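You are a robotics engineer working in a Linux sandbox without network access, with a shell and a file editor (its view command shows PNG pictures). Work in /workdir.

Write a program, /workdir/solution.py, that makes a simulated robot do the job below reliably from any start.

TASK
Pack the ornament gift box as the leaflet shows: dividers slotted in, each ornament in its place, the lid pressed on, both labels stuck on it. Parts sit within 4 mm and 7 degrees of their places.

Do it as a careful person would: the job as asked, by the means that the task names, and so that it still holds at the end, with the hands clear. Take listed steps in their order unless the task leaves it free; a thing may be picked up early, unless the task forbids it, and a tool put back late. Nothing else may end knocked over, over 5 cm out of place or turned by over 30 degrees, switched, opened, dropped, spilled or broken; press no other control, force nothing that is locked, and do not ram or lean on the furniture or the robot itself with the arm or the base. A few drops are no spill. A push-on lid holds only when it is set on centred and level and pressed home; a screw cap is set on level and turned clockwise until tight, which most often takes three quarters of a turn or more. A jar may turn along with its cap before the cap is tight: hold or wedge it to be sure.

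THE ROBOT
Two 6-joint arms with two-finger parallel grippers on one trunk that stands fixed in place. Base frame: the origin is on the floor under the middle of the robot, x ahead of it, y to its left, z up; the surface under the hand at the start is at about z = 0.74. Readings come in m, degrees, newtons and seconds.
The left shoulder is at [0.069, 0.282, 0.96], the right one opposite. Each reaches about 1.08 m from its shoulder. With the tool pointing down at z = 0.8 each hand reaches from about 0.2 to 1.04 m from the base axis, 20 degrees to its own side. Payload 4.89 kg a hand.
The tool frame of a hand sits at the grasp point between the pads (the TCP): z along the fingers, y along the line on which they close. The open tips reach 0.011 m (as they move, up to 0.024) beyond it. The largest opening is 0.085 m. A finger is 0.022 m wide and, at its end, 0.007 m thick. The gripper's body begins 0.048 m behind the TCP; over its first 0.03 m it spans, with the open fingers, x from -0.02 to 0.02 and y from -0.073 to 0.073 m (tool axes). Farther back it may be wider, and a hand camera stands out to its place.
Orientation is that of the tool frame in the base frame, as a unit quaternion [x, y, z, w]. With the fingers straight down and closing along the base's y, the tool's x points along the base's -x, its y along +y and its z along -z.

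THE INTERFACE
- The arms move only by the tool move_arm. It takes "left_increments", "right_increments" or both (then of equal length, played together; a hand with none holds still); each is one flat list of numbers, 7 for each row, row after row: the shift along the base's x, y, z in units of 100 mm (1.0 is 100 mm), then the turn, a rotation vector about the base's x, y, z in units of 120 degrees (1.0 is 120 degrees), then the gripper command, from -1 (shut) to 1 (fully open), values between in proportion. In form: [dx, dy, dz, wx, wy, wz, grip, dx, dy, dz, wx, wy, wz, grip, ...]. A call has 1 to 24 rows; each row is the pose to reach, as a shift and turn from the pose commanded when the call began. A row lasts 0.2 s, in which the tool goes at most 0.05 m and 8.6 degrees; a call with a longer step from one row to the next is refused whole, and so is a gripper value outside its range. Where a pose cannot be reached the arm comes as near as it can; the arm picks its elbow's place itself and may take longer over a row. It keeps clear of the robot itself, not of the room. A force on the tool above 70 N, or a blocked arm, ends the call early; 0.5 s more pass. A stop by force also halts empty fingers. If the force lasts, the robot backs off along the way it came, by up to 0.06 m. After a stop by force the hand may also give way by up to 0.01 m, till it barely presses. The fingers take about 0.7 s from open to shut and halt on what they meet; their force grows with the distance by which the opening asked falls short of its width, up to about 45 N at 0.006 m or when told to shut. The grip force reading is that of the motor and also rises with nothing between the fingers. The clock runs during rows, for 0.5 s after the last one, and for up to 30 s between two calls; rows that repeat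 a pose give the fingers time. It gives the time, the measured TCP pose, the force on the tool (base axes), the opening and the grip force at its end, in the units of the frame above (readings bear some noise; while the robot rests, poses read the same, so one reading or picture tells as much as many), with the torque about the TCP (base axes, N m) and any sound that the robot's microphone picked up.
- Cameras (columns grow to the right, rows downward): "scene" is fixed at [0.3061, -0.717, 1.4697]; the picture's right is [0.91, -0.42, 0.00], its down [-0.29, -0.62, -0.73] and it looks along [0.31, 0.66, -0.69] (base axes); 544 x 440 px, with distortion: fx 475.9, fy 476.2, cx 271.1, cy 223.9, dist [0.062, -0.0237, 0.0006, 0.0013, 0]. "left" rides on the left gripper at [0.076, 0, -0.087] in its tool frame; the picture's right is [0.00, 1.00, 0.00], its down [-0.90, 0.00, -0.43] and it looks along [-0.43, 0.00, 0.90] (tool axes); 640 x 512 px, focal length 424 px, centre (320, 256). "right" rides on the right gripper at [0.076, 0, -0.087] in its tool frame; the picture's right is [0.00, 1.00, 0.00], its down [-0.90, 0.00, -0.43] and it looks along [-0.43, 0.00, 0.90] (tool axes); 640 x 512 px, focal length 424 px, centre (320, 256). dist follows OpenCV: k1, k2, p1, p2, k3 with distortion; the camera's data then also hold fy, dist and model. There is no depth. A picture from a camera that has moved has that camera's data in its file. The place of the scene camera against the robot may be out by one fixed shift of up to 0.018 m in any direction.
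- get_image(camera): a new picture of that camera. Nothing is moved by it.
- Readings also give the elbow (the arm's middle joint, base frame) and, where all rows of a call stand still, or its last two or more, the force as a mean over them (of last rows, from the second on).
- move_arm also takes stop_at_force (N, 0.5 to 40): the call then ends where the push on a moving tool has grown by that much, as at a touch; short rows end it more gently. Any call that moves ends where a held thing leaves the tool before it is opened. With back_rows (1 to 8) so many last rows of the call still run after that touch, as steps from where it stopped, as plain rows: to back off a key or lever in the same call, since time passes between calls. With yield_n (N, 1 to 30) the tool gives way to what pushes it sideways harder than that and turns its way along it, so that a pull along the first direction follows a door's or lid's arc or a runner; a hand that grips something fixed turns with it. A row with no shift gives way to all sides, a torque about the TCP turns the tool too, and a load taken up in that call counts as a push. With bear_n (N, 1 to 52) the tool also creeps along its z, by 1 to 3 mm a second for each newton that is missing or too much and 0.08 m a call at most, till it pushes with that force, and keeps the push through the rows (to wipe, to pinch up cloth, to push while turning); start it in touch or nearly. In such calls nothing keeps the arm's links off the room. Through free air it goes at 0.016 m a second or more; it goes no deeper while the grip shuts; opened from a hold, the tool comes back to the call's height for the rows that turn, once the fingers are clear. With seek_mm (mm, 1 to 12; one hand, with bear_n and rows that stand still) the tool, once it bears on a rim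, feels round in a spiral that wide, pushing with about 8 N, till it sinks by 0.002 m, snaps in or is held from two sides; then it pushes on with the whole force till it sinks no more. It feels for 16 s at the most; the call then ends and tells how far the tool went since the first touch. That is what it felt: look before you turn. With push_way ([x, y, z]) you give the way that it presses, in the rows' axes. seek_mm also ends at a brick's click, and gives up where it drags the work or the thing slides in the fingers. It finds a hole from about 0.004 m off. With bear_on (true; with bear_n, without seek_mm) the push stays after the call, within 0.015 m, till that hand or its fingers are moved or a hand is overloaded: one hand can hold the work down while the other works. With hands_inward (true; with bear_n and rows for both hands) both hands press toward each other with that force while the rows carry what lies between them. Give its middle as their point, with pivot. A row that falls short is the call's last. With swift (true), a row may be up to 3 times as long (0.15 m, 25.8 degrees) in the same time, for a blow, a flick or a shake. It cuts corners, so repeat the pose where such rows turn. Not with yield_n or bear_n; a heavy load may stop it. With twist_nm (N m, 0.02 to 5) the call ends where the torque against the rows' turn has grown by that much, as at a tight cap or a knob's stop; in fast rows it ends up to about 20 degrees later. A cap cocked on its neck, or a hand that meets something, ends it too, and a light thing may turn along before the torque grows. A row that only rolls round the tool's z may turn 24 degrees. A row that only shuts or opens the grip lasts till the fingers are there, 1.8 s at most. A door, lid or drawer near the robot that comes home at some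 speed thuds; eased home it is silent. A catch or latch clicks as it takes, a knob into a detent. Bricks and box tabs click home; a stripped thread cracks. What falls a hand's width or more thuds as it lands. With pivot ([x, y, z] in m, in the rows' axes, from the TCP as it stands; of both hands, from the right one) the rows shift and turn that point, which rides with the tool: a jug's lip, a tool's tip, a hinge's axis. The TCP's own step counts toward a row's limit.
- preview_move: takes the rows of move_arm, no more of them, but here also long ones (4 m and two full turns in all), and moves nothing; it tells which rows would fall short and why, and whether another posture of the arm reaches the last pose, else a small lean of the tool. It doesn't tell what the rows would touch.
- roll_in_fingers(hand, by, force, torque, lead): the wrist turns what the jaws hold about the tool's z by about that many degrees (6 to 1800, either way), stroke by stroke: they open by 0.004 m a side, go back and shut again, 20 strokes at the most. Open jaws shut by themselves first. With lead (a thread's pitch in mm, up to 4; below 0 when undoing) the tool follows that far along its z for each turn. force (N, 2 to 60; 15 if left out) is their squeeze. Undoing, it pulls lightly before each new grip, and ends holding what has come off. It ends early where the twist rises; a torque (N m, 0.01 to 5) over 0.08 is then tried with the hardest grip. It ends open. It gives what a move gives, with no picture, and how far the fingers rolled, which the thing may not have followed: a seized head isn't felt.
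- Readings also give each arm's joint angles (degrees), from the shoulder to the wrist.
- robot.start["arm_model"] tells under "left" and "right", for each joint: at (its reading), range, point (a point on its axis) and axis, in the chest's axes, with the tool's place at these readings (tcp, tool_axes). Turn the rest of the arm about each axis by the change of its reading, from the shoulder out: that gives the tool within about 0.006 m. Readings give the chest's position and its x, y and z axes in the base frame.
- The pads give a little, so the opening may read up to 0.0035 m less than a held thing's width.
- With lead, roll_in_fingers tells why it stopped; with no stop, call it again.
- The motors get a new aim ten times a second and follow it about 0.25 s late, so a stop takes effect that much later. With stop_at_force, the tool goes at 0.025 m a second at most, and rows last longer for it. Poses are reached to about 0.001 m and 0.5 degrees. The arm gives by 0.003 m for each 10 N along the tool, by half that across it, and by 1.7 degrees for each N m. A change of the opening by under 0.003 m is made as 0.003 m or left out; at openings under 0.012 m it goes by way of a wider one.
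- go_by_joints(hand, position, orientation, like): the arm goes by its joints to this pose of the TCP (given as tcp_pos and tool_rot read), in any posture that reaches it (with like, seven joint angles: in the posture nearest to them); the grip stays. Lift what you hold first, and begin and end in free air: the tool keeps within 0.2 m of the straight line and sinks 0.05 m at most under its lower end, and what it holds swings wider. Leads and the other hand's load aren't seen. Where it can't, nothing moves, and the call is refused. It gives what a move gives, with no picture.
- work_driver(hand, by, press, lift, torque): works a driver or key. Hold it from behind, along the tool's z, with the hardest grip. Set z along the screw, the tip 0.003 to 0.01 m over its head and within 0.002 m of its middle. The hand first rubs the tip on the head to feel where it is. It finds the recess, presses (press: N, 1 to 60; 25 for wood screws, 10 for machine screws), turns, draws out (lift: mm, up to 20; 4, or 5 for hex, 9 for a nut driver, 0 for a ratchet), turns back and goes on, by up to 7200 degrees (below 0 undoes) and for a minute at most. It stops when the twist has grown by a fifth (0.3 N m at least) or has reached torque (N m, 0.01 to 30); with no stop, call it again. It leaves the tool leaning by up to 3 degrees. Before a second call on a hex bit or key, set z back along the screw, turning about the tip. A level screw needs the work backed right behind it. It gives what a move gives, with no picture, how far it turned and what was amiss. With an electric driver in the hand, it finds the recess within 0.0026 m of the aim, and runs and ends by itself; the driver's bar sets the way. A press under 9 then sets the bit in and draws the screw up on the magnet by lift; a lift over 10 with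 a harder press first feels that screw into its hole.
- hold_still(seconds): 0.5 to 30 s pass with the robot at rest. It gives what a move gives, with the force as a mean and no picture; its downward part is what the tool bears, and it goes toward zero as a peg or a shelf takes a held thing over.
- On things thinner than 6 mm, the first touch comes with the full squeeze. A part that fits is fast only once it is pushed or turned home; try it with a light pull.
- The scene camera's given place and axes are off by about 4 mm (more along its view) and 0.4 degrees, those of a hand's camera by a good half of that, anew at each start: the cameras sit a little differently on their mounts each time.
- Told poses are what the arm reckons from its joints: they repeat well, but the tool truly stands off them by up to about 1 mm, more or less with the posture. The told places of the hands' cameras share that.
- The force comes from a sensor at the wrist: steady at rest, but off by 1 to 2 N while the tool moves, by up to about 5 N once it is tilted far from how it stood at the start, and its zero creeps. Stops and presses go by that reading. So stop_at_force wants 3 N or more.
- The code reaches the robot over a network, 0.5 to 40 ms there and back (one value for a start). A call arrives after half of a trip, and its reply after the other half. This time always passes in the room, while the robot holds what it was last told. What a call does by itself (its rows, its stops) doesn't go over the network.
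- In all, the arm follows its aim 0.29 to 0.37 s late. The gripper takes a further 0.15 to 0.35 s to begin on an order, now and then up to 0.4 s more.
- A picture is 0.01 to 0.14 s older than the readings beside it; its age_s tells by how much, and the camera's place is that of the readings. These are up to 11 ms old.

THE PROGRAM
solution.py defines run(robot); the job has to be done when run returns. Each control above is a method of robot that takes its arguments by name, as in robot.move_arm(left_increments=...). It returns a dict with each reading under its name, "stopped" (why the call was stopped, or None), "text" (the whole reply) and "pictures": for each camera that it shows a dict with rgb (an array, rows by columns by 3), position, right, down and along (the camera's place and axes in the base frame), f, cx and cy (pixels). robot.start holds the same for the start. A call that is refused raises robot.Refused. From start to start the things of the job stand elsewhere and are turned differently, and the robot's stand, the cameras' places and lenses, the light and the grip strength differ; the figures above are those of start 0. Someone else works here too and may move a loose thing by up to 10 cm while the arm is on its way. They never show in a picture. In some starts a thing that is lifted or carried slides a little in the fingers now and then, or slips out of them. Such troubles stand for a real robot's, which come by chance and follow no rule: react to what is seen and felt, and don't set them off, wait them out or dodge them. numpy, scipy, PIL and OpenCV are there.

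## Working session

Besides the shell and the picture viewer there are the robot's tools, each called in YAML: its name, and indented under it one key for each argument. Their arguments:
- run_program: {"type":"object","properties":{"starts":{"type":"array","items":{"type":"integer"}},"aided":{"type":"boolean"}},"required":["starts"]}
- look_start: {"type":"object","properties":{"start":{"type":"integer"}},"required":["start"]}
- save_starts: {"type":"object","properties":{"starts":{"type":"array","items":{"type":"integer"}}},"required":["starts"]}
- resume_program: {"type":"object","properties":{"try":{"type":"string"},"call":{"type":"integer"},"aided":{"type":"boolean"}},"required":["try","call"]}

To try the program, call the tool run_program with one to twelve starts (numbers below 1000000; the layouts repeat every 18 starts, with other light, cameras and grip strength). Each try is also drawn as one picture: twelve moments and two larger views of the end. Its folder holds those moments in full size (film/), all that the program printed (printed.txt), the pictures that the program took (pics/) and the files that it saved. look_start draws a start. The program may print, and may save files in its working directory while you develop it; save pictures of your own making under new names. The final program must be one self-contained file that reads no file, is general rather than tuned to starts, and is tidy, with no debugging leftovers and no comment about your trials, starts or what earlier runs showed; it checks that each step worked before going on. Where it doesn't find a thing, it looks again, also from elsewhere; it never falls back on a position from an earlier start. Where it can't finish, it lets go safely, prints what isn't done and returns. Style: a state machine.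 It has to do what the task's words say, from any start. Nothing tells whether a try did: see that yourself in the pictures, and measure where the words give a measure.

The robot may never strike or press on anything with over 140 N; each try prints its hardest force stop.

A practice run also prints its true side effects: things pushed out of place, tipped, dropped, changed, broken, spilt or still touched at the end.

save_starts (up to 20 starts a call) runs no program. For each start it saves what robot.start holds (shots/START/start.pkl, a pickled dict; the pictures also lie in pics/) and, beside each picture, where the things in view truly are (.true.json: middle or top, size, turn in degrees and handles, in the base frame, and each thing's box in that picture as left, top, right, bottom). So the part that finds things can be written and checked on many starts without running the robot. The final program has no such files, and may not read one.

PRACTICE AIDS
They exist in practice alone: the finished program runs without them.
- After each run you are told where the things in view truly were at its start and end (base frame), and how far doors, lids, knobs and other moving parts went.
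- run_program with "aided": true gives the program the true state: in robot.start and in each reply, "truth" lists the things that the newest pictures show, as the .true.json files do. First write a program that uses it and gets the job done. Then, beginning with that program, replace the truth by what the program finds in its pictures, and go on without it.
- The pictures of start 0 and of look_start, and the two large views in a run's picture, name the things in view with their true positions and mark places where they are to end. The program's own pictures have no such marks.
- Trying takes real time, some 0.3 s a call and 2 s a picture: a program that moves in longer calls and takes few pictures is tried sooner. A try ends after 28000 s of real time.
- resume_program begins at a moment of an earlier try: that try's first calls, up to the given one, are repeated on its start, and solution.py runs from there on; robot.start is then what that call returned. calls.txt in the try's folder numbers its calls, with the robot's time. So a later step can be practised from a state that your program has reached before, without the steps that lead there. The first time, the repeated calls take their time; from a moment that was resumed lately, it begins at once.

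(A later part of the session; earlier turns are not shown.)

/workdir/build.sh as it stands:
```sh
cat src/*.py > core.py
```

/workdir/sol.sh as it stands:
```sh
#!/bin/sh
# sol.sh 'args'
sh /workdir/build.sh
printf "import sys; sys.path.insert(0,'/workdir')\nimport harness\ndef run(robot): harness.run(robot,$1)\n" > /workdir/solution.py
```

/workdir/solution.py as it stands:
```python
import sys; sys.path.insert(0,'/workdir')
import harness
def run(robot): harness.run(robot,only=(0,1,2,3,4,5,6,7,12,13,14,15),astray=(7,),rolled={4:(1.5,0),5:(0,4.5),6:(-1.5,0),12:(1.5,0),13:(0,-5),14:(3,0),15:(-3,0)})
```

run_program:
  starts: [102,103,104,105]
  aided: true

```text
start 102: the program ran to its end; ended at 825 s after 409 calls; force stops 0; side effects: none; picture: runs/104_start102/film.png
truly, at the start (base frame, m): large kraft tray middle [0.553, -0.073, 0.762], turned 82.0 degrees; long divider middle [0.753, -0.077, 0.764], turned -57.0 degrees; short divider middle [0.781, -0.059, 0.764], turned -57.0 degrees; short divider middle [0.81, -0.04, 0.764], turned -57.0 degrees; red bauble middle [0.799, 0.216, 0.764], turned -15.0 degrees; red bauble middle [0.663, 0.16, 0.764], turned -114.0 degrees; gold bauble middle [0.492, 0.35, 0.76], turned 162.0 degrees; gold bauble middle [0.689, 0.097, 0.76], turned 99.0 degrees; red yarn ball middle [0.627, 0.083, 0.756], turned -54.0 degrees; red yarn ball middle [0.512, 0.086, 0.756], turned 105.0 degrees; gilded pine cone middle [0.723, 0.32, 0.759], turned 180.0 degrees; gilded pine cone middle [0.723, 0.2, 0.759], turned 0.0 degrees; berry sprig middle [0.821, 0.439, 0.754], turned -106.0 degrees; cinnamon bundle middle [0.933, 0.231, 0.752], turned -3.0 degrees; berry sprig middle [0.815, 0.142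, 0.758], turned 103.0 degrees; cinnamon bundle middle [0.953, 0.317, 0.752], turned 2.0 degrees
truly, at the end (base frame, m): large kraft tray middle [0.551, -0.072, 0.762], turned 81.0 degrees; long divider middle [0.551, -0.072, 0.762], turned 81.0 degrees; short divider middle [0.56, -0.016, 0.762], turned -9.0 degrees; short divider middle [0.543, -0.129, 0.762], turned -9.0 degrees; red bauble middle [0.799, 0.216, 0.764], turned -15.0 degrees; red bauble middle [0.663, 0.16, 0.764], turned -114.0 degrees; gold bauble middle [0.689, 0.097, 0.76], turned 99.0 degrees; red yarn ball middle [0.514, -0.151, 0.76], turned -120.0 degrees; red yarn ball middle [0.588, 0.006, 0.76], turned 83.0 degrees; gilded pine cone middle [0.563, -0.158, 0.76], turned -10.0 degrees; gilded pine cone middle [0.539, 0.015, 0.76], turned 172.0 degrees; berry sprig middle [0.573, -0.073, 0.758], turned -9.0 degrees; cinnamon bundle middle [0.49, -0.064, 0.756], turned -99.0 degrees; berry sprig middle [0.529, -0.07, 0.758], turned 171.0 degrees; cinnamon bundle middle [0.611, -0.081, 0.756], turned -99.0 degrees; striped price label middle [0.511, -0.253, 0.78], turned 8.0 degrees
The box is packed.
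calls 409 pics 79 t 825.1

start 103: the program ran to its end; ended at 755 s after 387 calls; force stops 0; side effects: none; picture: runs/104_start103/film.png
truly, at the start (base frame, m): large kraft tray middle [0.621, 0.005, 0.762], turned 77.0 degrees; long divider middle [0.78, 0.03, 0.764], turned -106.0 degrees; short divider middle [0.813, 0.02, 0.764], turned -106.0 degrees; short divider middle [0.846, 0.011, 0.764], turned -106.0 degrees; red bauble middle [0.659, 0.482, 0.764], turned 12.0 degrees; red bauble middle [0.482, 0.218, 0.76], turned -92.0 degrees; gold bauble middle [0.718, 0.179, 0.76], turned -129.0 degrees; gold bauble middle [0.736, 0.472, 0.764], turned -173.0 degrees; red yarn ball middle [0.573, 0.517, 0.756], turned 41.0 degrees; red yarn ball middle [0.635, 0.344, 0.76], turned -179.0 degrees; gilded pine cone middle [0.773, 0.42, 0.759], turned 180.0 degrees; gilded pine cone middle [0.773, 0.3, 0.759], turned 0.0 degrees; berry sprig middle [0.615, 0.176, 0.754], turned 77.0 degrees; cinnamon bundle middle [0.953, 0.466, 0.754], turned -21.0 degrees; berry sprig middle [0.869, 0.265, 0.758], turned 57.0 degrees; cinnamon bundle middle [0.982, 0.365, 0.752], turned -119.0 degrees
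truly, at the end (base frame, m): large kraft tray middle [0.619, 0.005, 0.762], turned 77.0 degrees; long divider middle [0.618, 0.005, 0.762], turned -103.0 degrees; short divider middle [0.632, 0.06, 0.762], turned 167.0 degrees; short divider middle [0.605, -0.051, 0.762], turned 167.0 degrees; red bauble middle [0.659, 0.482, 0.764], turned 12.0 degrees; red bauble middle [0.482, 0.218, 0.76], turned -92.0 degrees; gold bauble middle [0.718, 0.179, 0.76], turned -129.0 degrees; gold bauble middle [0.736, 0.472, 0.764], turned -173.0 degrees; red yarn ball middle [0.575, -0.07, 0.76], turned -75.0 degrees; red yarn ball middle [0.662, 0.08, 0.76], turned 72.0 degrees; gilded pine cone middle [0.624, -0.081, 0.76], turned -15.0 degrees; gilded pine cone middle [0.614, 0.092, 0.76], turned 168.0 degrees; berry sprig middle [0.597, 0.01, 0.758], turned 166.0 degrees; cinnamon bundle middle [0.678, -0.009, 0.756], turned -103.0 degrees; berry sprig middle [0.639, 0.002, 0.758], turned -14.0 degrees; cinnamon bundle middle [0.558, 0.019, 0.756], turned 76.0 degrees
The box is packed.
calls 387 pics 80 t 755.2

start 104: the program ran to its end; ended at 806 s after 409 calls; force stops 0; side effects: none; picture: runs/104_start104/film.png
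truly, at the start (base frame, m): large kraft tray middle [0.606, -0.061, 0.762], turned 110.0 degrees; long divider middle [0.848, -0.025, 0.764], turned -90.0 degrees; short divider middle [0.882, -0.025, 0.764], turned -90.0 degrees; short divider middle [0.916, -0.025, 0.764], turned -90.0 degrees; red bauble middle [0.422, 0.11, 0.76], turned -156.0 degrees; red bauble middle [0.691, 0.168, 0.764], turned 8.0 degrees; gold bauble middle [0.886, 0.089, 0.76], turned -74.0 degrees; gold bauble middle [0.641, 0.144, 0.764], turned -85.0 degrees; red yarn ball middle [0.638, 0.444, 0.756], turned 102.0 degrees; red yarn ball middle [0.53, 0.136, 0.756], turned -120.0 degrees; gilded pine cone middle [0.775, 0.319, 0.759], turned -178.0 degrees; gilded pine cone middle [0.779, 0.199, 0.759], turned 2.0 degrees; berry sprig middle [0.501, 0.316, 0.754], turned -98.0 degrees; cinnamon bundle middle [0.932, 0.36, 0.755], turned -24.0 degrees; berry sprig middle [0.793, 0.1, 0.757], turned 23.0 degrees; cinnamon bundle middle [0.892, 0.223, 0.756], turned -92.0 degrees
truly, at the end (base frame, m): large kraft tray middle [0.604, -0.064, 0.762], turned 110.0 degrees; long divider middle [0.604, -0.064, 0.762], turned -70.0 degrees; short divider middle [0.585, -0.011, 0.762], turned -160.0 degrees; short divider middle [0.624, -0.118, 0.762], turned -160.0 degrees; red bauble middle [0.422, 0.11, 0.76], turned -156.0 degrees; red bauble middle [0.691, 0.168, 0.764], turned 8.0 degrees; gold bauble middle [0.886, 0.089, 0.76], turned -74.0 degrees; gold bauble middle [0.641, 0.144, 0.764], turned -85.0 degrees; red yarn ball middle [0.61, -0.151, 0.76], turned -6.0 degrees; red yarn ball middle [0.598, 0.024, 0.76], turned -162.0 degrees; gilded pine cone middle [0.655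, -0.133, 0.76], turned 18.0 degrees; gilded pine cone middle [0.553, 0.007, 0.76], turned -159.0 degrees; berry sprig middle [0.625, -0.054, 0.758], turned 20.0 degrees; cinnamon bundle middle [0.662, -0.043, 0.756], turned -70.0 degrees; berry sprig middle [0.583, -0.072, 0.758], turned -160.0 degrees; cinnamon bundle middle [0.545, -0.083, 0.756], turned -71.0 degrees
The box is packed.
calls 409 pics 80 t 806.5

start 105: the program ran to its end; ended at 749 s after 378 calls; force stops 0; side effects: none; picture: runs/104_start105/film.png
truly, at the start (base frame, m): large kraft tray middle [0.439, -0.077, 0.762], turned -38.0 degrees; long divider middle [0.659, -0.115, 0.764], turned -108.0 degrees; short divider middle [0.691, -0.126, 0.764], turned -108.0 degrees; short divider middle [0.724, -0.136, 0.764], turned -108.0 degrees; red bauble middle [0.832, 0.32, 0.76], turned -126.0 degrees; red bauble middle [0.717, 0.253, 0.764], turned -145.0 degrees; gold bauble middle [0.642, 0.077, 0.76], turned 90.0 degrees; gold bauble middle [0.475, 0.136, 0.764], turned 177.0 degrees; red yarn ball middle [0.422, 0.118, 0.756], turned -95.0 degrees; red yarn ball middle [0.494, 0.358, 0.76], turned -119.0 degrees; gilded pine cone middle [0.623, 0.32, 0.759], turned 180.0 degrees; gilded pine cone middle [0.623, 0.2, 0.759], turned 0.0 degrees; berry sprig middle [0.679, 0.396, 0.757], turned -125.0 degrees; cinnamon bundle middle [0.832, 0.26, 0.752], turned -177.0 degrees; berry sprig middle [0.3, 0.274, 0.754], turned -3.0 degrees; cinnamon bundle middle [0.682, 0.15, 0.756], turned 5.0 degrees
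truly, at the end (base frame, m): large kraft tray middle [0.435, -0.078, 0.762], turned -38.0 degrees; long divider middle [0.435, -0.077, 0.762], turned 142.0 degrees; short divider middle [0.39, -0.042, 0.762], turned -129.0 degrees; short divider middle [0.48, -0.113, 0.762], turned -128.0 degrees; red bauble middle [0.717, 0.253, 0.764], turned -145.0 degrees; gold bauble middle [0.642, 0.077, 0.76], turned 90.0 degrees; gold bauble middle [0.475, 0.136, 0.764], turned 177.0 degrees; red yarn ball middle [0.386, -0.008, 0.76], turned -106.0 degrees; red yarn ball middle [0.486, -0.149, 0.76], turned -150.0 degrees; gilded pine cone middle [0.516, -0.11, 0.76], turned 50.0 degrees; gilded pine cone middle [0.353, -0.044, 0.76], turned -128.0 degrees; berry sprig middle [0.448, -0.059, 0.758], turned 51.0 degrees; cinnamon bundle middle [0.474, -0.029, 0.756], turned 142.0 degrees; berry sprig middle [0.42, -0.094, 0.758], turned -128.0 degrees; cinnamon bundle middle [0.398, -0.127, 0.756], turned -39.0 degrees; striped price label middle [0.535, -0.263, 0.78], turned -37.0 degrees
The box is packed.
calls 378 pics 76 t 748.9
```

```bash
cd /workdir && for s in 102 103 104 105; do echo "== $s"; sed -n '/^#4/,$p' runs/104_start$s/log.txt | grep -v 'find>pick\|place>\|pick>place' | sed 's/cpu [0-9]* //; s/trayerr \[[^]]*\]//' | cut -c1-110; done
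```

```text
== 102
#4 the first pine cone  @128 t=258
   check>correct @148 err [3.6 8.  0.6]  TRUE [3.6 7.7 0. ] tilt 90
   correct>check @156 shift
   check>correct @158 err [ 0.5  8.4 -1.6]  TRUE [0.5 8.2 0. ] tilt 90
   correct>check @162 push
   check>done @164 err [0.2 1.  1.9] seen 1.0 1.9  TRUE [-0.5  1.   1. ] tilt 90
#5 the second pine cone  @164 t=330
   check>correct @184 err [ 0.2 11.1 -0. ]  TRUE [-0.1 11.2  0. ] tilt 90
   correct>check @192 shift
   check>correct @194 err [0.1 7.8 0.4]  TRUE [-0.1  8.7  0. ] tilt 90
   correct>check @198 push
   check>done @200 err [-0.1 -0.5 -1.2] seen 0.6 -1.2  TRUE [ 0.6  0.5 -1. ] tilt 90
#6 the first yarn ball  @200 t=402
   check>correct @218 err [-1.6  8.6  0. ]  TRUE [-1.9  7.8  0. ] tilt 16
   correct>check @222 push
   check>done @224 err [-1.5  0.3  0. ] seen 1.5 0.0  TRUE [-1.2 -0.5  0. ] tilt 16
#7 the second yarn ball  @224 t=445
   check>correct @242 err [-0.2  9.   0. ]  TRUE [-0.2  8.4  0. ] tilt 164
   correct>check @246 push
   check>correct @248 err [-0.6  0.4  0. ]  TRUE [-0.4  0.7  0. ] tilt 164
   correct>check @254 roll_back
   check>correct @258 err [3.1 7.4 0. ]  TRUE [3.6 8.3 0. ] tilt 163
   correct>check @266 shift
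   check>correct @268 err [-0.2  8.6  0. ]  TRUE [-0.2  8.4  0. ] tilt 163
   correct>check @272 push
   check>done @274 err [-0.3 -0.2  0. ] seen 0.4 0.0  TRUE [ 0.2 -0.6  0. ] tilt 163
#12 the first cinnamon bundle  @274 t=556
   check>correct @293 err [ -1.2 -13.2  -0.1]  TRUE [ -1.4 -13.    0. ] tilt 0
   correct>check @297 push
   check>done @299 err [-1.   1.  -0.9] seen 1.4 -0.9  TRUE [-1.6  1.1 -1. ] tilt 0
#13 the second cinnamon bundle  @299 t=608
   check>correct @320 err [  0.9 -19.2  -0. ]  TRUE [  0.3 -20.    0. ] tilt 0
   correct>check @328 shift
   check>correct @330 err [  0.5 -15.   -0.6]  TRUE [ -0.  -15.8   0. ] tilt 0
   correct>check @334 push
   check>done @336 err [0.8 0.1 0.4] seen 0.8 0.4  TRUE [ 0.3 -0.7  1. ] tilt 0
#14 the first berry sprig  @336 t=680
   check>correct @357 err [-1.1  8.   1.9]  TRUE [-1.7  8.4  2. ] tilt 0
   correct>check @361 push
   check>done @363 err [-1.5  0.9 -1.2] seen 1.8 -1.2  TRUE [-1.6  1.3  0. ] tilt 0
#15 the second berry sprig  @363 t=730
   pick>set_aside @374 left lean 12 yaw 163 open 44 w 26.5 ASIDE
   set_aside>find @380 cpu 0
   check>correct @402 err [ 2.9  8.8 -1.2]  TRUE [2.9 9.2 0. ] tilt 0
   correct>check @406 push
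   check>done @408 err [ 1.8 -0.6 -0.9] seen 1.9 -0.9  TRUE [2.5 0.2 0. ] tilt 0
The box is packed.
calls 409 pics 79 t 825.1
== 103
#4 the first pine cone  @126 t=242
   check>correct @146 err [4.  7.4 1.4]  TRUE [3.5 6.6 0. ] tilt 90
   correct>check @154 shift
   check>correct @156 err [-0.1  7.4 -0. ]  TRUE [-0.7  6.7 -2. ] tilt 90
   correct>check @160 push
   check>done @162 err [-0.2  0.   1.6] seen 0.2 1.6  TRUE [-0.1 -0.4  1. ] tilt 90
#5 the second pine cone  @162 t=314
   check>correct @182 err [ 0.6 11.8  0.9]  TRUE [ 0.6 10.8  0. ] tilt 90
   correct>check @190 shift
   check>correct @192 err [ 0.5  7.2 -0.4]  TRUE [ 0.7  6.7 -1. ] tilt 90
   correct>check @196 push
   check>done @198 err [ 0.4 -0.1 -1.3] seen 0.4 -1.3  TRUE [ 0.1 -0.4 -2. ] tilt 90
#6 the first yarn ball  @198 t=385
   check>correct @216 err [-1.   8.7  0. ]  TRUE [-1.4  8.5  0. ] tilt 87
   correct>check @220 push
   check>done @222 err [-0.4  0.2  0. ] seen 0.4 0.0  TRUE [-1.2  0.2  0. ] tilt 87
#7 the second yarn ball  @222 t=432
   find>find @224 cpu 0
   find>search @224 cpu 0
   search>find @243 cpu 2
      ! 251 stopped in row 2 (left hand): the held thing left the tool; the commanded pose is now the  w 27.6
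   check>correct @263 err [1.3 9.6 0. ]  TRUE [1.2 9.4 0. ] tilt 16
   correct>check @267 push
   check>correct @269 err [ 0.2 -0.   0. ]  TRUE [0.3 0.  0. ] tilt 11
   correct>check @273 roll_back
   check>done @275 err [1.1 1.  0. ] seen 1.4 0.0  TRUE [1.  1.2 0. ] tilt 16
#12 the first cinnamon bundle  @275 t=533
   check>correct @295 err [ -0.2 -13.7  -0.1]  TRUE [ -0.6 -13.3   0. ] tilt 0
   correct>check @299 push
   check>done @301 err [-0.   1.1 -1. ] seen 1.1 -1.0  TRUE [ 0.1  1.2 -1. ] tilt 0
#13 the second cinnamon bundle  @301 t=589
   check>correct @322 err [  0.5 -19.1  -0.5]  TRUE [  0.2 -19.4  -1. ] tilt 0
   correct>check @330 shift
   check>correct @332 err [  0.3 -14.3  -0.3]  TRUE [ -0.6 -14.1   0. ] tilt 0
   correct>check @336 push
   check>done @338 err [0.5 0.2 0.4] seen 0.5 0.4  TRUE [-0.4  0.2  0. ] tilt 0
#14 the first berry sprig  @338 t=660
   check>correct @356 err [-0.2  8.8 -2.3]  TRUE [ 0.1  9.1 -2. ] tilt 0
   correct>check @360 push
   check>done @362 err [-0.2  0.7 -1.1] seen 0.7 -1.1  TRUE [-0.1  0.9 -1. ] tilt 0
#15 the second berry sprig  @362 t=704
   check>correct @380 err [ 3.   6.8 -2.6]  TRUE [ 2.4  6.5 -2. ] tilt 0
   correct>check @384 push
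   check>done @386 err [ 2.2 -0.6 -1.2] seen 2.3 -1.2  TRUE [ 1.6 -1.5 -1. ] tilt 0
The box is packed.
calls 387 pics 80 t 755.2
== 104
#4 the first pine cone  @126 t=249
   check>correct @146 err [ 0.   8.2 -1.6]  TRUE [0.7 8.3 0. ] tilt 90
   correct>check @150 push
   check>done @152 err [0.1 1.  0.5] seen 1.0 0.5  TRUE [0.2 1.1 1. ] tilt 90
#5 the second pine cone  @152 t=301
   check>correct @172 err [-2.  10.5  1.1]  TRUE [-0.8 11.5  0. ] tilt 90
   correct>check @180 shift
   check>correct @182 err [0.5 7.6 0.1]  TRUE [-0.4  7.4  0. ] tilt 90
   correct>check @186 push
   check>done @188 err [ 0.2 -1.5 -0.3] seen 1.5 -0.3  TRUE [ 0.8 -1.8 -2. ] tilt 90
#6 the first yarn ball  @188 t=370
   check>correct @206 err [-3.1  8.5  0. ]  TRUE [-2.7  9.1  0. ] tilt 16
   correct>check @215 shift
   check>correct @217 err [0.7 8.3 0. ]  TRUE [0.5 9.1 0. ] tilt 16
   correct>check @221 push
   check>done @223 err [ 0.3 -1.6  0. ] seen 1.6 0.0  TRUE [ 0.1 -1.6  0. ] tilt 12
#7 the second yarn ball  @223 t=432
   pick>set_aside @233 left lean 12 yaw -0 open 49 w 25.6 ASIDE
   set_aside>find @238 cpu 0
   check>correct @258 err [-2.7  8.9  0. ]  TRUE [-2.7  8.9  0. ] tilt 130
   correct>check @266 shift
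   check>correct @268 err [1.8 8.9 0. ]  TRUE [2.7 9.1 0. ] tilt 137
   correct>check @272 push
   check>correct @274 err [ 0.6 -0.7  0. ]  TRUE [ 1.1 -1.   0. ] tilt 137
   correct>check @278 roll_back
   check>correct @280 err [-0.9  9.3  0. ]  TRUE [-0.5  9.1  0. ] tilt 137
   correct>check @284 push
   check>done @286 err [-0.2 -0.6  0. ] seen 0.6 0.0  TRUE [ 0.2 -0.7  0. ] tilt 137
#12 the first cinnamon bundle  @286 t=568
   check>correct @309 err [  1.8 -14.9  -0.2]  TRUE [  1.6 -15.2   0. ] tilt 0
   correct>check @313 push
   check>done @315 err [ 1.7  0.8 -1.2] seen 1.9 -1.2  TRUE [ 2.   0.6 -1. ] tilt 0
#13 the second cinnamon bundle  @315 t=628
   check>correct @336 err [ -0.6 -19.6   0.1]  TRUE [  0.2 -19.9   0. ] tilt 0
   correct>check @344 shift
   check>correct @346 err [ -0.7 -14.7  -0.4]  TRUE [ -0.6 -14.9  -1. ] tilt 0
   correct>check @350 push
   check>done @352 err [-0.5 -0.   0.9] seen 0.6 0.9  TRUE [-0.7  0.   0. ] tilt 0
#14 the first berry sprig  @352 t=697
   check>correct @375 err [-0.2 10.1 -1.8]  TRUE [-0.1 10.3 -1. ] tilt 0
   correct>check @379 push
   check>done @381 err [-0.4  0.8 -1.3] seen 0.9 -1.3  TRUE [-0.3  0.8  0. ] tilt 0
#15 the second berry sprig  @381 t=752
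   check>correct @402 err [ 2.6  5.6 -1.3]  TRUE [2.7 5.9 0. ] tilt 0
   correct>check @406 push
   check>done @408 err [ 2.1  1.2 -1. ] seen 2.4 -1.0  TRUE [2.2 1.5 0. ] tilt 0
The box is packed.
calls 409 pics 80 t 806.5
== 105
#4 the first pine cone  @125 t=247
   check>correct @144 err [2.1 6.5 0. ]  TRUE [ 1.9  5.3 -2. ] tilt 90
   correct>check @148 push
   check>done @150 err [ 0.9 -0.9  4.4] seen 1.3 4.4  TRUE [ 1.8 -1.1  0. ] tilt 90
#5 the second pine cone  @150 t=297
   check>correct @169 err [-0.2 12.7  7.5]  TRUE [ 0.  12.7  1. ] tilt 90
   correct>check @177 shift
   check>correct @179 err [-0.4  7.3 -0. ]  TRUE [ 0.1  6.3 -4. ] tilt 90
   correct>check @183 push
   check>done @185 err [-1.   0.5  0.4] seen 1.2 0.4  TRUE [ 0.2 -0.1 -2. ] tilt 90
#6 the first yarn ball  @185 t=365
   check>correct @203 err [-1.1  8.9  0. ]  TRUE [-2.1 10.2  0. ] tilt 16
   correct>check @207 push
   check>done @209 err [-1.3 -0.7  0. ] seen 1.5 0.0  TRUE [-2.3  0.2  0. ] tilt 16
#7 the second yarn ball  @209 t=409
   check>correct @227 err [-0.9  8.8  0. ]  TRUE [-0.9  9.1  0. ] tilt 16
   correct>check @231 push
   check>correct @233 err [-1.1 -0.3  0. ]  TRUE [-1.3 -0.1  0. ] tilt 16
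   correct>check @239 roll_back
   check>correct @242 err [ 1.2 12.9  0. ]  TRUE [ 1.  13.2  0. ] tilt 36
   correct>check @250 shift
   check>correct @252 err [-0.1  9.3  0. ]  TRUE [-0.1  9.7  0. ] tilt 36
   correct>check @256 push
   check>done @258 err [ 0.5 -0.6  0. ] seen 0.8 0.0  TRUE [ 0.1 -0.2  0. ] tilt 36
#12 the first cinnamon bundle  @258 t=516
   check>correct @279 err [ -2.  -14.5  -0.3]  TRUE [ -1.5 -14.6  -1. ] tilt 0
   correct>check @283 push
   check>done @285 err [-1.7  0.6 -0.9] seen 1.8 -0.9  TRUE [-1.2 -0.4 -1. ] tilt 0
#13 the second cinnamon bundle  @285 t=566
   check>correct @306 err [  0.  -18.5  -0.2]  TRUE [ -0.2 -18.4   0. ] tilt 0
   correct>check @314 shift
   check>correct @316 err [ -0.5 -13.8   0. ]  TRUE [ -0.1 -13.4  -1. ] tilt 0
   correct>check @320 push
   check>done @322 err [ 0.3  0.6 -0. ] seen 0.7 -0.0  TRUE [0.2 1.6 0. ] tilt 0
#14 the first berry sprig  @322 t=636
   check>correct @344 err [ 2.8  6.7 -2.3]  TRUE [ 3.4  6.4 -1. ] tilt 0
   correct>check @348 push
   check>done @350 err [ 1.9  0.6 -1.6] seen 2.0 -1.6  TRUE [2.  0.1 0. ] tilt 0
#15 the second berry sprig  @350 t=691
   check>correct @371 err [ 2.1  9.3 -1.2]  TRUE [ 1.8  9.9 -1. ] tilt 0
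   correct>check @375 push
   check>done @377 err [ 1.7  0.1 -0.5] seen 1.7 -0.5  TRUE [ 1.5  1.3 -1. ] tilt 0
The box is packed.
calls 378 pics 76 t 748.9
```

```bash
cd /workdir && cat src/55_ornament.py
```

```text
@dataclass
class Push:
    """A push across a cell, in millimetres: with the back of the shut fingers, or with one pad of the open hand."""
    start: float            # y of the pushing face, as far back as the walls allow
    end: float
    height: float = 3.0     # of the finger tip over the tray's floor
    opening: float = 0.0
    lean: float = 0.0


@dataclass
class Way:
    """How one kind of ornament is handled, in millimetres. The cells leave no room for the fingers
    round its place, so it is set down beside it and pushed, or let go from a little higher.
    As they let go, the fingers may each spring some 3 mm wider than they are told to."""
    width: float            # between the pads
    squeeze: float          # the opening asked for
    release: float
    depth: float            # of the finger tips beyond its middle
    along: tuple            # places along it where it can be gripped
    down_y: float           # where it is set down
    drop: float = 0.0
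    push: Push = None


WAYS = {
    "cone": Way(29.6, 26.6, 32, 5, (-4,), 32, push=Push(51.5, 39.3)),
    "yarn": Way(31, 23, 37, 4, (0,), 33.5, push=Push(51.5, 40.8)),
    "gold": Way(35, 32, 37, 4.5, (0,), 60.3, drop=28),
    "red": Way(35, 32, 37, 4.5, (0,), 60.3, drop=28),
    "cinnamon": Way(28, 24, 31, 5, (0, 15, -15, 28, -28), 46.3, push=Push(30.5, 47.9)),
    "sprig": Way(25, 22, 31.5, 4.5, (0, -12, 12), 31.3, drop=16, push=Push(45, 34.7, 21, 65, 12)),
}
CAP_TILT = 48.5       # a little less than in the leaflet: the cap's weight rolls the ball on


class Ornament(Step):
    """Puts one ornament of a kind in its place: x, y (mm) and yaw in the tray."""
    vital = False

    def __init__(self, bench, name, kind, x, y, yaw):
        super().__init__(bench, name)
        self.kind, self.shape, self.way = kind, SHAPES[kind], WAYS[kind]
        self.place_in_tray = (x * MM, y * MM, self.shape.rest, yaw)
        self.thing = self.view = None
        self.cap = self.berries = None      # the directions of a bauble's cap, and of berries that are not on top
        self.doubted = None     # a place that the slanting look did not confirm, so it is looked at from above again
        self.lying = None       # where it is thought to lie in its cell
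        self.home = None        # the point of the tray to which it belongs, as it has been set down
        self.remedy = self.pushed_to = None

    # ---- finding it

    def measure(self, views, frame, any_way=False, **plays):
        """Its frame near a rough one; None if nothing fits there."""
        turns = {"cone": np.arange(0, 360, 45), "sprig": (0, 180)}.get(self.kind, (0,)) if any_way else (0,)
        share, frame = max((fit_ornament(views, self.kind, frame.moved((0, 0, t)), **plays) for t in turns),
                           key=lambda fit: fit[0])
        if self.kind == "sprig":
            berries, by_berries = match_berries(views, frame)
            frame = by_berries if berries > 0.6 else frame
        return frame if share > 0.5 else None

    def find(self):
        bench = self.bench
        likely = [t for t in bench.things if t.kind == self.kind
                  or (SHAPES[t.kind].colour == self.shape.colour and t.blur > 0.3)]
        if not likely:
            return State.SEARCH
        wanted = min(likely, key=lambda t: (t.kind != self.kind) + length(t.frame.pos - bench.tray.pos))
        bench.things.remove(wanted)
        self.view = bench.look_at(wanted.frame.pos)
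        bench.note(self.view)
        near = [t for t in bench.things if t.kind == self.kind and length(t.frame.pos - wanted.frame.pos) < 0.04]
        if not near:
            return State.FIND
        self.thing = min(near, key=lambda t: t.blur + length(t.frame.pos - wanted.frame.pos))
        start = self.view.on_level(self.view.project(self.thing.frame.pos), TABLE + 0.002 + self.shape.rest)
        frame = self.measure([self.view], Frame(start, self.thing.frame.yaw), True, z_play=0.3)
        if frame is None:
            bench.things.remove(self.thing)
            return State.FIND
        self.thing.frame = frame
        self.berries = berry_side(self.view, frame) if self.kind == "sprig" else None
        if self.berries is not None:
            return State.TURN_UP
        if self.move and self.is_near_place(frame):
            self.lying, self.pushed_to = frame, None
            return State.CHECK
        self.cap = self.look_for_cap() if self.kind in BAUBLES else None
        return State.PICK

    def is_near_place(self, frame):
        """Whether it has fallen into its cell in such a way that it can be brought to its place there."""
        along, across, turned = self.error(frame)
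        set_down = self.way.down_y - abs(self.place_in_tray[1]) / MM
        return abs(along) < 8 and abs(across - set_down / 2) < abs(set_down) / 2 + 5 and abs(turned) < 15

    def look_for_cap(self):
        """The direction of a bauble's cap: seen from above or else from the sides. None if it does not show."""
        bench, arm, views, centre = self.bench, self.bench.arm, [self.view], self.thing.frame.pos

        def look_from(yaws, slant):
            pose = next(bench.viewpoints(arm, centre, 0.17, slant, yaws), None)
            if pose and self.can_go(arm, pose):
                bench.travel(arm, pose, rest=2)
                views.append(arm.look())
                return (self.measure(views, self.thing.frame, z_play=3) or self.thing.frame).pos
            return centre

        cap, low = find_cap(self.view, self.kind, centre), (0.0, None)
        for yaw in arm.outward(centre) + np.array([0, 80, 155, -155, -80]):
            if cap is None and low[0] < 0.2:
                centre = look_from(yaw + span(15, 15), 63)
                cap, low = find_cap(views[-1], self.kind, centre), find_low_cap(views, centre)
        if cap is None:
            return low[1] if low[0] > 0.06 else None
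        if squareness(views[-1], centre, cap) < 0.77:
            centre = look_from(bearing(-cap) + span(30, 15), min(np.degrees(np.arccos(cap[2])), 63))
            caps = [(view, find_cap(view, self.kind, centre)) for view in views]
            seen = [(squareness(view, centre, way), k) for k, (view, way) in enumerate(caps) if way is not None]
            cap = caps[max(seen)[1]][1] if seen else cap
        return cap

    # ---- choosing a grip

    def holding(self, twist, lean=(0.0, 0.0, 0.0), along=0.0, depth=None):
        depth = self.way.depth if depth is None else depth
        return Hold(tips_at((along * MM, 0.0, 0.0), twist, lean, self.way.width * MM).backed(-depth * MM))

    def upright_grips(self, arm, frame, cap):
        """Picks after which the hand can put it straight down in the tray, each with its hold."""
        if cap is not None:
            first = np.cross(cap, (1.0, 0.01, 0.0) if cap[2] > 0.99 else UP)
            for angle, twist in itertools.product(range(0, 360, 15), (0, 180)):
                across = turn(cap * angle) @ first / length(first)
                hold = self.holding(twist)
                axes = np.column_stack([np.cross(across, cap), across, cap]) @ turn([0.0, -CAP_TILT, 0.0])
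                pick = pose_from(frame.pos + axes @ hold.tool.pos, axes @ hold.tool.axes, 0.0)
                if length(pick.lean) < 58 and abs(across[2]) < 0.3:
                    yield arm.unwound(pick), hold
        else:
            for along, twist in itertools.product(self.way.along, (0, 180)):
                hold = self.holding(twist, along=along)
                for yaw in range(0, 360, 15) if self.kind in BALLS else (0,):
                    yield hold.pose(arm, frame.moved((0, 0, yaw))), hold

    def openings(self):
        return 2 * self.shape.half[1] + np.array([0.016, 0.008])

    def set_down(self, turned=0.0):
        x, y, z, yaw = self.place_in_tray
        return self.bench.in_tray((x, np.sign(y) * self.way.down_y * MM, z + self.way.drop * MM, yaw + turned))

    def plan_direct(self, frame, cap):
        bench = self.bench
        clutter = bench.clutter(self.thing, max(TABLE, frame.pos[2] - self.shape.rest))
        for arm in bench.nearer_first(frame.pos):
            room, moves, ends = bench.room(arm), [], {}
            blocks = np.vstack([room, clutter])
            for (pick, hold), turned in itertools.product(self.upright_grips(arm, frame, cap),
                                                          (0, 180) if self.kind == "cinnamon" else (0,)):
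                put = hold.pose(arm, self.set_down(turned))
                key = tuple(np.r_[put.pos, put.yaw].round(4))
                if key not in ends:
                    around = [put.shifted(y * heading(put.yaw + 90)) for y in (-0.035, 0.035)]
                    ends[key] = bench.is_free(arm, around + [put.at_height(CRUISE)], 0.03, room)
                for opening in self.openings() if ends[key] else ():
                    gap = self.grasp_gap(arm, pick, opening, self.way.width * MM, blocks)
                    if gap >= 0:
                        turns = abs(pick.yaw - arm.outward(pick.pos)) + abs(put.yaw - arm.outward(put.pos))
                        cost = 0.00002 * turns + 0.3 * abs(hold.tool.pos[0]) - opening - min(gap, 0.006)
                        moves.append((cost, len(moves), Move(arm, pick, opening, hold, turn=turned), put))
                        break
            for _, _, move, put in sorted(moves)[:6]:
                if self.can_go(arm, move.pick.backed(0.05), put.at_height(CRUISE)):
                    return move
        return None

    def any_grips(self):
        """All grips with which it can be moved, the plainest first: the hold as the fingers come down and as they
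        have closed, the opening that this takes in addition, and how far a finger may give way on the table."""
        leans = [np.zeros(3)] + [size * heading(way) for size in (12, 22, 32, 40, 48) for way in range(0, 360, 30)]
        twists = range(0, 360, 30) if self.kind in BALLS else (0, 180)
        styles = (0, 7, 0), (0, 4, 0), (0, 0, 0), (25, 3, 0), (-25, 3, 0), (45, 2, 0), (-45, 2, 0), (0, -1, 5.5)
        for skew, depth, give in styles:
            for lean, along, twist in itertools.product(leans, self.way.along, twists):
                if not ((skew or depth > 4) and self.kind in BALLS):
                    yield (self.holding(twist + skew, lean, along, depth),
                           self.holding(twist, lean @ spin(skew), along, depth),
                           0.036 * np.tan(np.radians(abs(skew))), give * MM)

    def plan_aside(self):
        """A move to a free place on the table; if it can be, one from where it can be taken straight to the tray."""
        bench, frame, width = self.bench, self.thing.frame, self.way.width * MM
        clutter = bench.clutter(self.thing, max(TABLE, frame.pos[2] - self.shape.rest))
        spots = bench.free_spots()
        spots = spots[:3] + spots[3::max(1, len(spots) // 8)]
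        arms = [(arm, np.vstack([bench.room(arm), clutter]), np.vstack([bench.room(arm), bench.clutter(self.thing)]))
                for arm in bench.nearer_first(frame.pos)]
        halfway = None
        for (taking, hold, wider, give), (arm, here, there) in itertools.product(self.any_grips(), arms):
            pick = taking.pose(arm, frame)
            holds = [self.holding(0, (pitch, 0.0, 0.0)) for pitch in (0, 18, -45)] if self.kind in BALLS else [hold]
            if self.cap is not None:
                least = 0.35 if halfway else min(0.35, self.cap[2] - 0.03)
                holds = [held for held in holds if held.tool.axes[2] @ pick.axes.T @ self.cap > least]
            fitting = (opening for opening in self.openings() + wider
                       if self.grasp_gap(arm, pick.backed(give), opening, width, here) >= 0)
            opening = holds and arm.joints(pick) and next(fitting, None)
            if not opening or not self.can_go(arm, pick.backed(0.05)):
                continue
            for held, spot, yaw in itertools.product(holds, spots, span(135, 45)):
                aside = Frame(spot + self.shape.rest * UP, arm.outward(spot) + yaw - held.tool.yaw)
                put = held.pose(arm, aside)
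                cap = None if self.cap is None else put.axes @ pick.axes.T @ self.cap
                if (self.grasp_gap(arm, put.backed(1.2 * give), self.way.release * MM + 0.004, width, there) >= 0
                        and self.can_go(arm, pick.backed(0.05), put.backed(0.05))):
                    halfway = halfway or Move(arm, pick, opening, held, aside)
                    if cap is not None and cap[2] < 0.35:
                        break
                    if self.plan_direct(aside, cap):
                        return Move(arm, pick, opening, held, aside)
        return halfway

    # ---- moving it

    def pick(self):
        planned = self.thing.frame
        move = (self.berries is None and self.plan_direct(planned, self.cap)) or self.plan_aside()
        if move is None:
            return State.MAKE_ROOM
        self.move = move
        view = self.hover()
        frame = self.measure([self.view, view], planned, z_play=3) or planned
        again = self.measure([view], frame, z_play=0.01)
        moved = again is None or length(again.pos - frame.pos) > 0.003 or length(flat(frame.pos - planned.pos)) > 0.005
        if moved and (self.doubted is None or length(planned.pos - self.doubted) > 0.002):
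            self.doubted = planned.pos
            self.bench.note(view)
            return State.FIND
        frame = Frame(frame.pos, planned.yaw) if self.kind in BALLS else frame
        move.pick = Hold.of(planned, move.pick).pose(move.arm, frame)
        reach = self.shape.half[0] - self.shape.half[1]
        self.come_down()
        self.take(self.way.squeeze * MM, (0.018, 0.04), np.linspace((-reach, 0, 0), (reach, 0, 0), 5), 0.02)
        self.bench.things.remove(self.thing)
        self.lift()
        return State.SET_ASIDE if move.aside else State.PLACE

    def roll(self, frame, shift, yaws):
        """Rolls it by a level shift, under finger tips at one of these yaws. False if the arms cannot do it."""
        top = frame.pos + self.shape.rest * UP - shift / 2
        hold_tray = self.bench.is_over_tray(frame.pos) and self.kind not in BALLS
        return any(self.drag(top, yaw, 2 * shift, hold_tray, self.thing) for yaw in yaws)

    def make_room(self):
        frame, reach = self.thing.frame, self.shape.half[0] - self.shape.half[1]
        spine = frame.place(corners((-reach / 2, reach / 2), (0,), (0,)))
        body = frame.place(self.shape.points[::5])
        for shift in self.roomy_shifts(body, spine, self.bench.clutter(self.thing), 0.021)[:12]:
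            if self.roll(frame, shift, bearing(shift) + np.array([0, 90])):
                self.thing.frame = replace(frame, pos=frame.pos + shift)
                return State.FIND
        raise Trouble("no arm can take it")

    def turn_up(self):
        """Rolls a sprig's berries to the top; where there is no room for that, it is set aside first."""
        frame, shift = self.thing.frame, -0.019 * self.berries
        rolled_to = np.c_[frame.place(self.shape.points) + shift, np.zeros(len(self.shape.points))]
        has_room = self.bench.is_over_tray(frame.pos) or clearance(self.bench.clutter(self.thing)[1:], rolled_to) > 0
        return State.FIND if has_room and self.roll(frame, shift, [bearing(shift)]) else State.PICK

    def set_aside(self):
        bench, move, arm = self.bench, self.move, self.move.arm
        put = move.hold.pose(arm, move.aside)
        bench.travel(arm, put.raised(0.035))
        if not arm.holds:
            raise Trouble("it has slipped out of the fingers")
        arm.touch(put, 4)
        arm.grip(self.way.release * MM + 0.004)
        arm.go(put.backed(0.05), step=0.012, rest=0)
        bench.things.append(Thing(self.kind, move.aside))
        return State.FIND

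    def place(self):
        move, arm = self.move, self.move.arm
        if move.aside:
            return State.SET_ASIDE
        view = self.show_tray(move.hold.pose(arm, self.set_down(move.turn)).at_height(CRUISE - 0.02))
        expected = move.hold.frame(arm.actual)
        share, frame = fit_ornament([view], self.kind, expected, yaw_play=0.3, z_play=0.01)
        slide = expected.local(frame.pos)[0]
        if share > 0.8 and abs(slide) > 0.005 and self.kind not in BAUBLES:
            move.hold = Hold.of(Frame(expected.place((slide, 0, 0)), expected.yaw), arm.actual)
        put = move.hold.pose(arm, self.set_down(move.turn))
        arm.go(put.at_height(RIM + 0.045), rest=0)
        return self.lower(put)

    def lower(self, put):
        """Sets it down in its cell and draws the hand out."""
        arm = self.move.arm
        if arm.touch(put, 4) and arm.pose.pos[2] > put.pos[2] + (0.005 if self.way.drop else 0.012):
            raise Trouble("it met something on the way down")
        arm.grip(self.way.release * MM)
        arm.go(put.at_height(RIM + 0.04), step=0.008, rest=0)
        self.lying, self.pushed_to = self.set_down().moved((0, 0, 0, -self.way.drop)), None
        return State.CHECK

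    # ---- bringing it to its exact place

    def error(self, frame):
        """How far a frame is from its place: along the cell and outward (mm), and turned (degrees)."""
        goal = self.bench.in_tray(self.place_in_tray)
        along, across, _ = (frame.pos - goal.pos) @ spin(self.bench.tray.yaw) / MM
        turned = 0.0 if self.kind in BALLS else wrap(frame.yaw - goal.yaw, 180 if self.kind == "cinnamon" else 360)
        return along, across * np.sign(self.place_in_tray[1]), turned

    def see_in_cell(self, arm=None):
        """Measures the tray anew, and then its frame where it is thought to lie; None if it is not there."""
        bench = self.bench
        for _ in range(4):
            view = bench.look_at(self.lying.pos + 0.3 * flat(bench.tray.pos - self.lying.pos), 0.25, arm)
            before = bench.tray
            if bench.track_tray(view):
                break
            bench.refind_tray(bench.arm)
            self.lying = Frame(bench.tray.place(before.local(self.lying.pos)),
                               self.lying.yaw + bench.tray.yaw - before.yaw)
        else:
            raise Trouble("the tray cannot be measured")
        bench.note(view)
        frame = self.measure([view], self.lying, z_play=0.01)
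        if (frame is None or length(frame.pos - self.lying.pos) > 0.02
                or (self.kind == "sprig" and berry_side(view, frame) is not None)):
            return None
        return frame

    def check(self):
        bench = self.bench
        frame = self.lying = self.lying and self.see_in_cell(self.move.arm)
        if frame is None:
            return State.FIND
        bench.things = [t for t in bench.things if SHAPES[t.kind].colour != self.shape.colour
                        or (np.abs(frame.local(t.frame.pos)) > self.shape.half)[:2].any()]
        along, across, turned = self.error(frame)
        self.remedy = self.choose_remedy(along, across, turned)
        if self.remedy:
            return State.CORRECT
        bench.packed.append((self.kind, self.place_in_tray))
        self.home = bench.tray.local((frame if np.hypot(along, across) < 3.5 else self.set_down()).pos)
        self.judge(np.hypot(along, across), turned)
        return State.DONE

    def behind(self, across):
        """How much farther from its place it lies than where it is set down, in millimetres."""
        push = self.way.push
        return (across + abs(self.place_in_tray[1]) / MM - self.way.down_y) * np.sign(push.start - push.end)

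    def choose_remedy(self, along, across, turned):
        """The method that mends these errors; None if they are small, or if nothing more can be done."""
        push, tries = self.way.push, self.visits[State.CORRECT]
        if push is None or tries > 8:
            return None
        room_for_fingers = not self.way.drop and -3 < self.behind(across) < 13
        if room_for_fingers and (self.behind(across) > 3 or abs(along) > 2.2 or abs(turned) > 6) and tries < 6:
            return self.shift
        if across * np.sign(push.start - push.end) > 1.8:
            return self.push
        if self.kind in BALLS and np.hypot(along, across) > 3 and tries < 5:
            return self.roll_back
        return None

    def correct(self):
        return self.remedy()

    def roll_back(self):
        """Rolls a ball that has gone astray under the push back to where it was set down."""
        shift = flat(self.set_down().pos - self.lying.pos)
        if not self.roll(self.lying, shift, [self.bench.tray.yaw + 90]):
            raise Trouble("no arm can roll it")
        self.lying, self.pushed_to = replace(self.lying, pos=self.lying.pos + shift), None
        return State.CHECK

    def shift(self):
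        """Takes it again where it lies and sets it down in line with its place."""
        move, arm = self.move, self.move.arm
        _, across, turned = self.error(self.lying)
        move.hold = self.holding(round(move.hold.tool.yaw / 180) * 180, along=min(self.way.along, key=abs))
        put = move.hold.pose(arm, self.set_down(move.turn))
        offset = self.bench.tray.local(self.lying.pos) - self.bench.tray.local(self.set_down().pos)
        pick = replace(put, yaw=put.yaw + turned).shifted(
            self.bench.tray.axes @ (offset * (1, self.behind(across) > 0, 0)))
        self.bench.travel(arm, pick.at_height(RIM + 0.04), opening=self.way.release * MM, rest=3)
        if arm.touch(pick, 5) and arm.pose.pos[2] > pick.pos[2] + 0.004:
            raise Trouble("the fingers met something beside it")
        arm.squeeze(self.way.squeeze * MM, arm.pose)
        arm.go(pick.raised(0.003), put.raised(0.003), step=0.002)
        return self.lower(put)

    def push(self):
        """Pushes it across its cell, at a slant if it is off line; a further push makes up what is still missing."""
        arm, push = self.move.arm, self.way.push
        x, y, _, yaw = self.place_in_tray
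        direction, (along, across, _) = np.sign(push.end - push.start), self.error(self.lying)
        end = push.end if self.pushed_to is None else self.pushed_to - across
        start = push.start + 1.5 * direction * min(self.visits[State.RECOVER], 2)
        if not push.opening:
            start = direction * max(direction * start, direction * (end + across) - 3)
        meets = np.clip(end + across, *sorted((start, end)))
        remaining = np.sign(along) * max(abs(along) - 0.4 * abs(across), 0.0)
        outward = np.sign(y) * heading(self.bench.tray.yaw + 90)

        def pose(face, off_line):
            at = self.bench.in_tray((x + (off_line + self.way.along[0] * np.cos(np.radians(yaw))) * MM,
                                     np.sign(y) * face * MM, push.height * MM, 0))
            down = self.move.hold.tool.yaw + self.set_down(self.move.turn).yaw
            hand = arm.unwound(tips_at(at.pos, down, push.lean * direction * outward, push.opening * MM))
            sideways = hand.axes[:, 1] * np.sign(hand.axes[:, 1] @ outward) * direction
            return hand.shifted(sideways * MM * (push.opening / 2 if push.opening else -13))

        first, last = pose(start, along), pose(end - direction, remaining)
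        self.bench.travel(arm, first.backed(0.045), opening=push.opening * MM, rest=4)
        if arm.touch(first, 5) and arm.pose.pos[2] > first.pos[2] + 0.004:
            raise Trouble("the fingers met something beside it")
        arm.go(pose(meets, along), pose(end, remaining), step=0.001)
        arm.go(last, last.backed(0.05), step=0.012, rest=0)
        self.lying, self.pushed_to = self.lying.moved((*(-across * outward[:2]), 0)), end
        return State.CHECK

    def recover(self):
        """What has slipped out is first looked for under the hand."""
        arm = self.bench.arm
        slipped, below = arm.load is not None and not arm.holds, at_height(arm.actual.pos, TABLE + self.shape.rest)
        state = super().recover()
        if slipped:
            self.lying = None
            with suppress(Trouble):
                self.bench.note(self.bench.look_at(below, 0.32))
        return state


class Straighten(Step):
    """Rolls a bauble back that has rolled away, as it landed or while the rest was packed."""
    vital = False

    def __init__(self, bench, bauble):
        super().__init__(bench, f"straightening {bauble.name}")
        self.bauble = bauble

    def find(self):
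        bench, bauble = self.bench, self.bauble
        if (bauble.kind, bauble.place_in_tray) not in bench.packed:
            return State.DONE
        bauble.lying, bauble.flaw = bench.in_tray(bauble.place_in_tray), None
        return State.CHECK

    def way_back(self):
        return flat(self.bench.tray.place(self.bauble.home) - self.bauble.lying.pos)

    def check(self):
        bench, bauble = self.bench, self.bauble
        bauble.lying = bauble.lying and bauble.see_in_cell(bauble.move.arm)
        if bauble.lying is None:
            bench.packed.remove((bauble.kind, bauble.place_in_tray))
            bauble.over = False
            return State.WAIT
        distance = length(bauble.error(bauble.lying))
        if (length(self.way_back()) > 0.0018 or distance > 4) and self.visits[State.CORRECT] < 3:
            return State.CORRECT
        self.judge(distance, 0.0)
        return State.DONE

    def correct(self):
        if not self.bauble.roll(self.bauble.lying, self.way_back(), [self.bench.tray.yaw + 90]):
            raise Trouble("no arm can roll it")
        return State.CHECK
```

```bash
cd /workdir && sh sol.sh "" && tail -5 solution.py && cat judge.py | head -70
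```

```text
import sys; sys.path.insert(0,'/workdir')
import harness
def run(robot): harness.run(robot,)
import sys,glob,pickle
from core import *
np.set_printoptions(precision=1,suppress=True,linewidth=200)
KIND={'red bauble':'red','gold bauble':'gold','red yarn ball':'yarn','gilded pine cone':'cone','berry sprig':'sprig','cinnamon bundle':'cinnamon'}
GOAL={'red':(84+1.9,61.3),'gold':(84+1.9,-61.3),'yarn':(84,-24.8),'cone':(83.7,24.8),'cinnamon':(0,60.4),'sprig':(0,21.7)}
def errors(truth,yaw=None):
    t=[x for x in truth if 'kraft tray' in x['name']][0]
    T=Frame(np.array(t['centre'],float),t['yaw'] if yaw is None else t['yaw']+wrap(yaw-t['yaw'],180)); out=[]
    for x in truth:
        k=KIND.get(x['name'])
        if not k: continue
        p=T.local(x['centre'])[:2]*1000; g=np.array(GOAL[k]); s=1 if p@g>0 else -1; e=(s*p-g)*[1,np.sign(g[1])]
        a=0 if k in BALLS else wrap(x['yaw']-(90 if k!='cinnamon' else 0)-T.yaw-(0 if s>0 else 180),180 if k=='cinnamon' else 360)
        out.append((k,*e,a,x.get('tilt')))
    return out
if __name__=='__main__':
    A={}
    for r in sys.argv[1:]:
        for d in sorted(glob.glob('runs/%03d_*'%int(r)),key=lambda d:int(d.split('start')[1])):
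            vs=[pickle.load(open(f,'rb')) for f in sorted(glob.glob(d+'/v*.pkl'))[-3:]]
            if 'label' not in vs[-1]['tag'][0]: print(d,'unfinished'); continue
            E=errors(vs[-1]['truth'],vs[-1]['tray'][1]); bad=[]
            for k,x,y,a,t in E:
                A.setdefault(k,[]).append((x,y,a,t))
                if np.hypot(x,y)>3.2 or abs(a)>5 or abs(t-{'red':50,'gold':50,'cone':90,'yarn':t}.get(k,0))>5: bad.append('%s(%.1f,%.1f a%.0f t%d)'%(k,x,y,a,t))
            print(d[5:],len(E),*bad)
    for k,v in A.items():
        v=np.array(v); print(k,len(v),'mean',v.mean(0),'sd',v.std(0),'max',np.hypot(v[:,0],v[:,1]).max().round(1))
```

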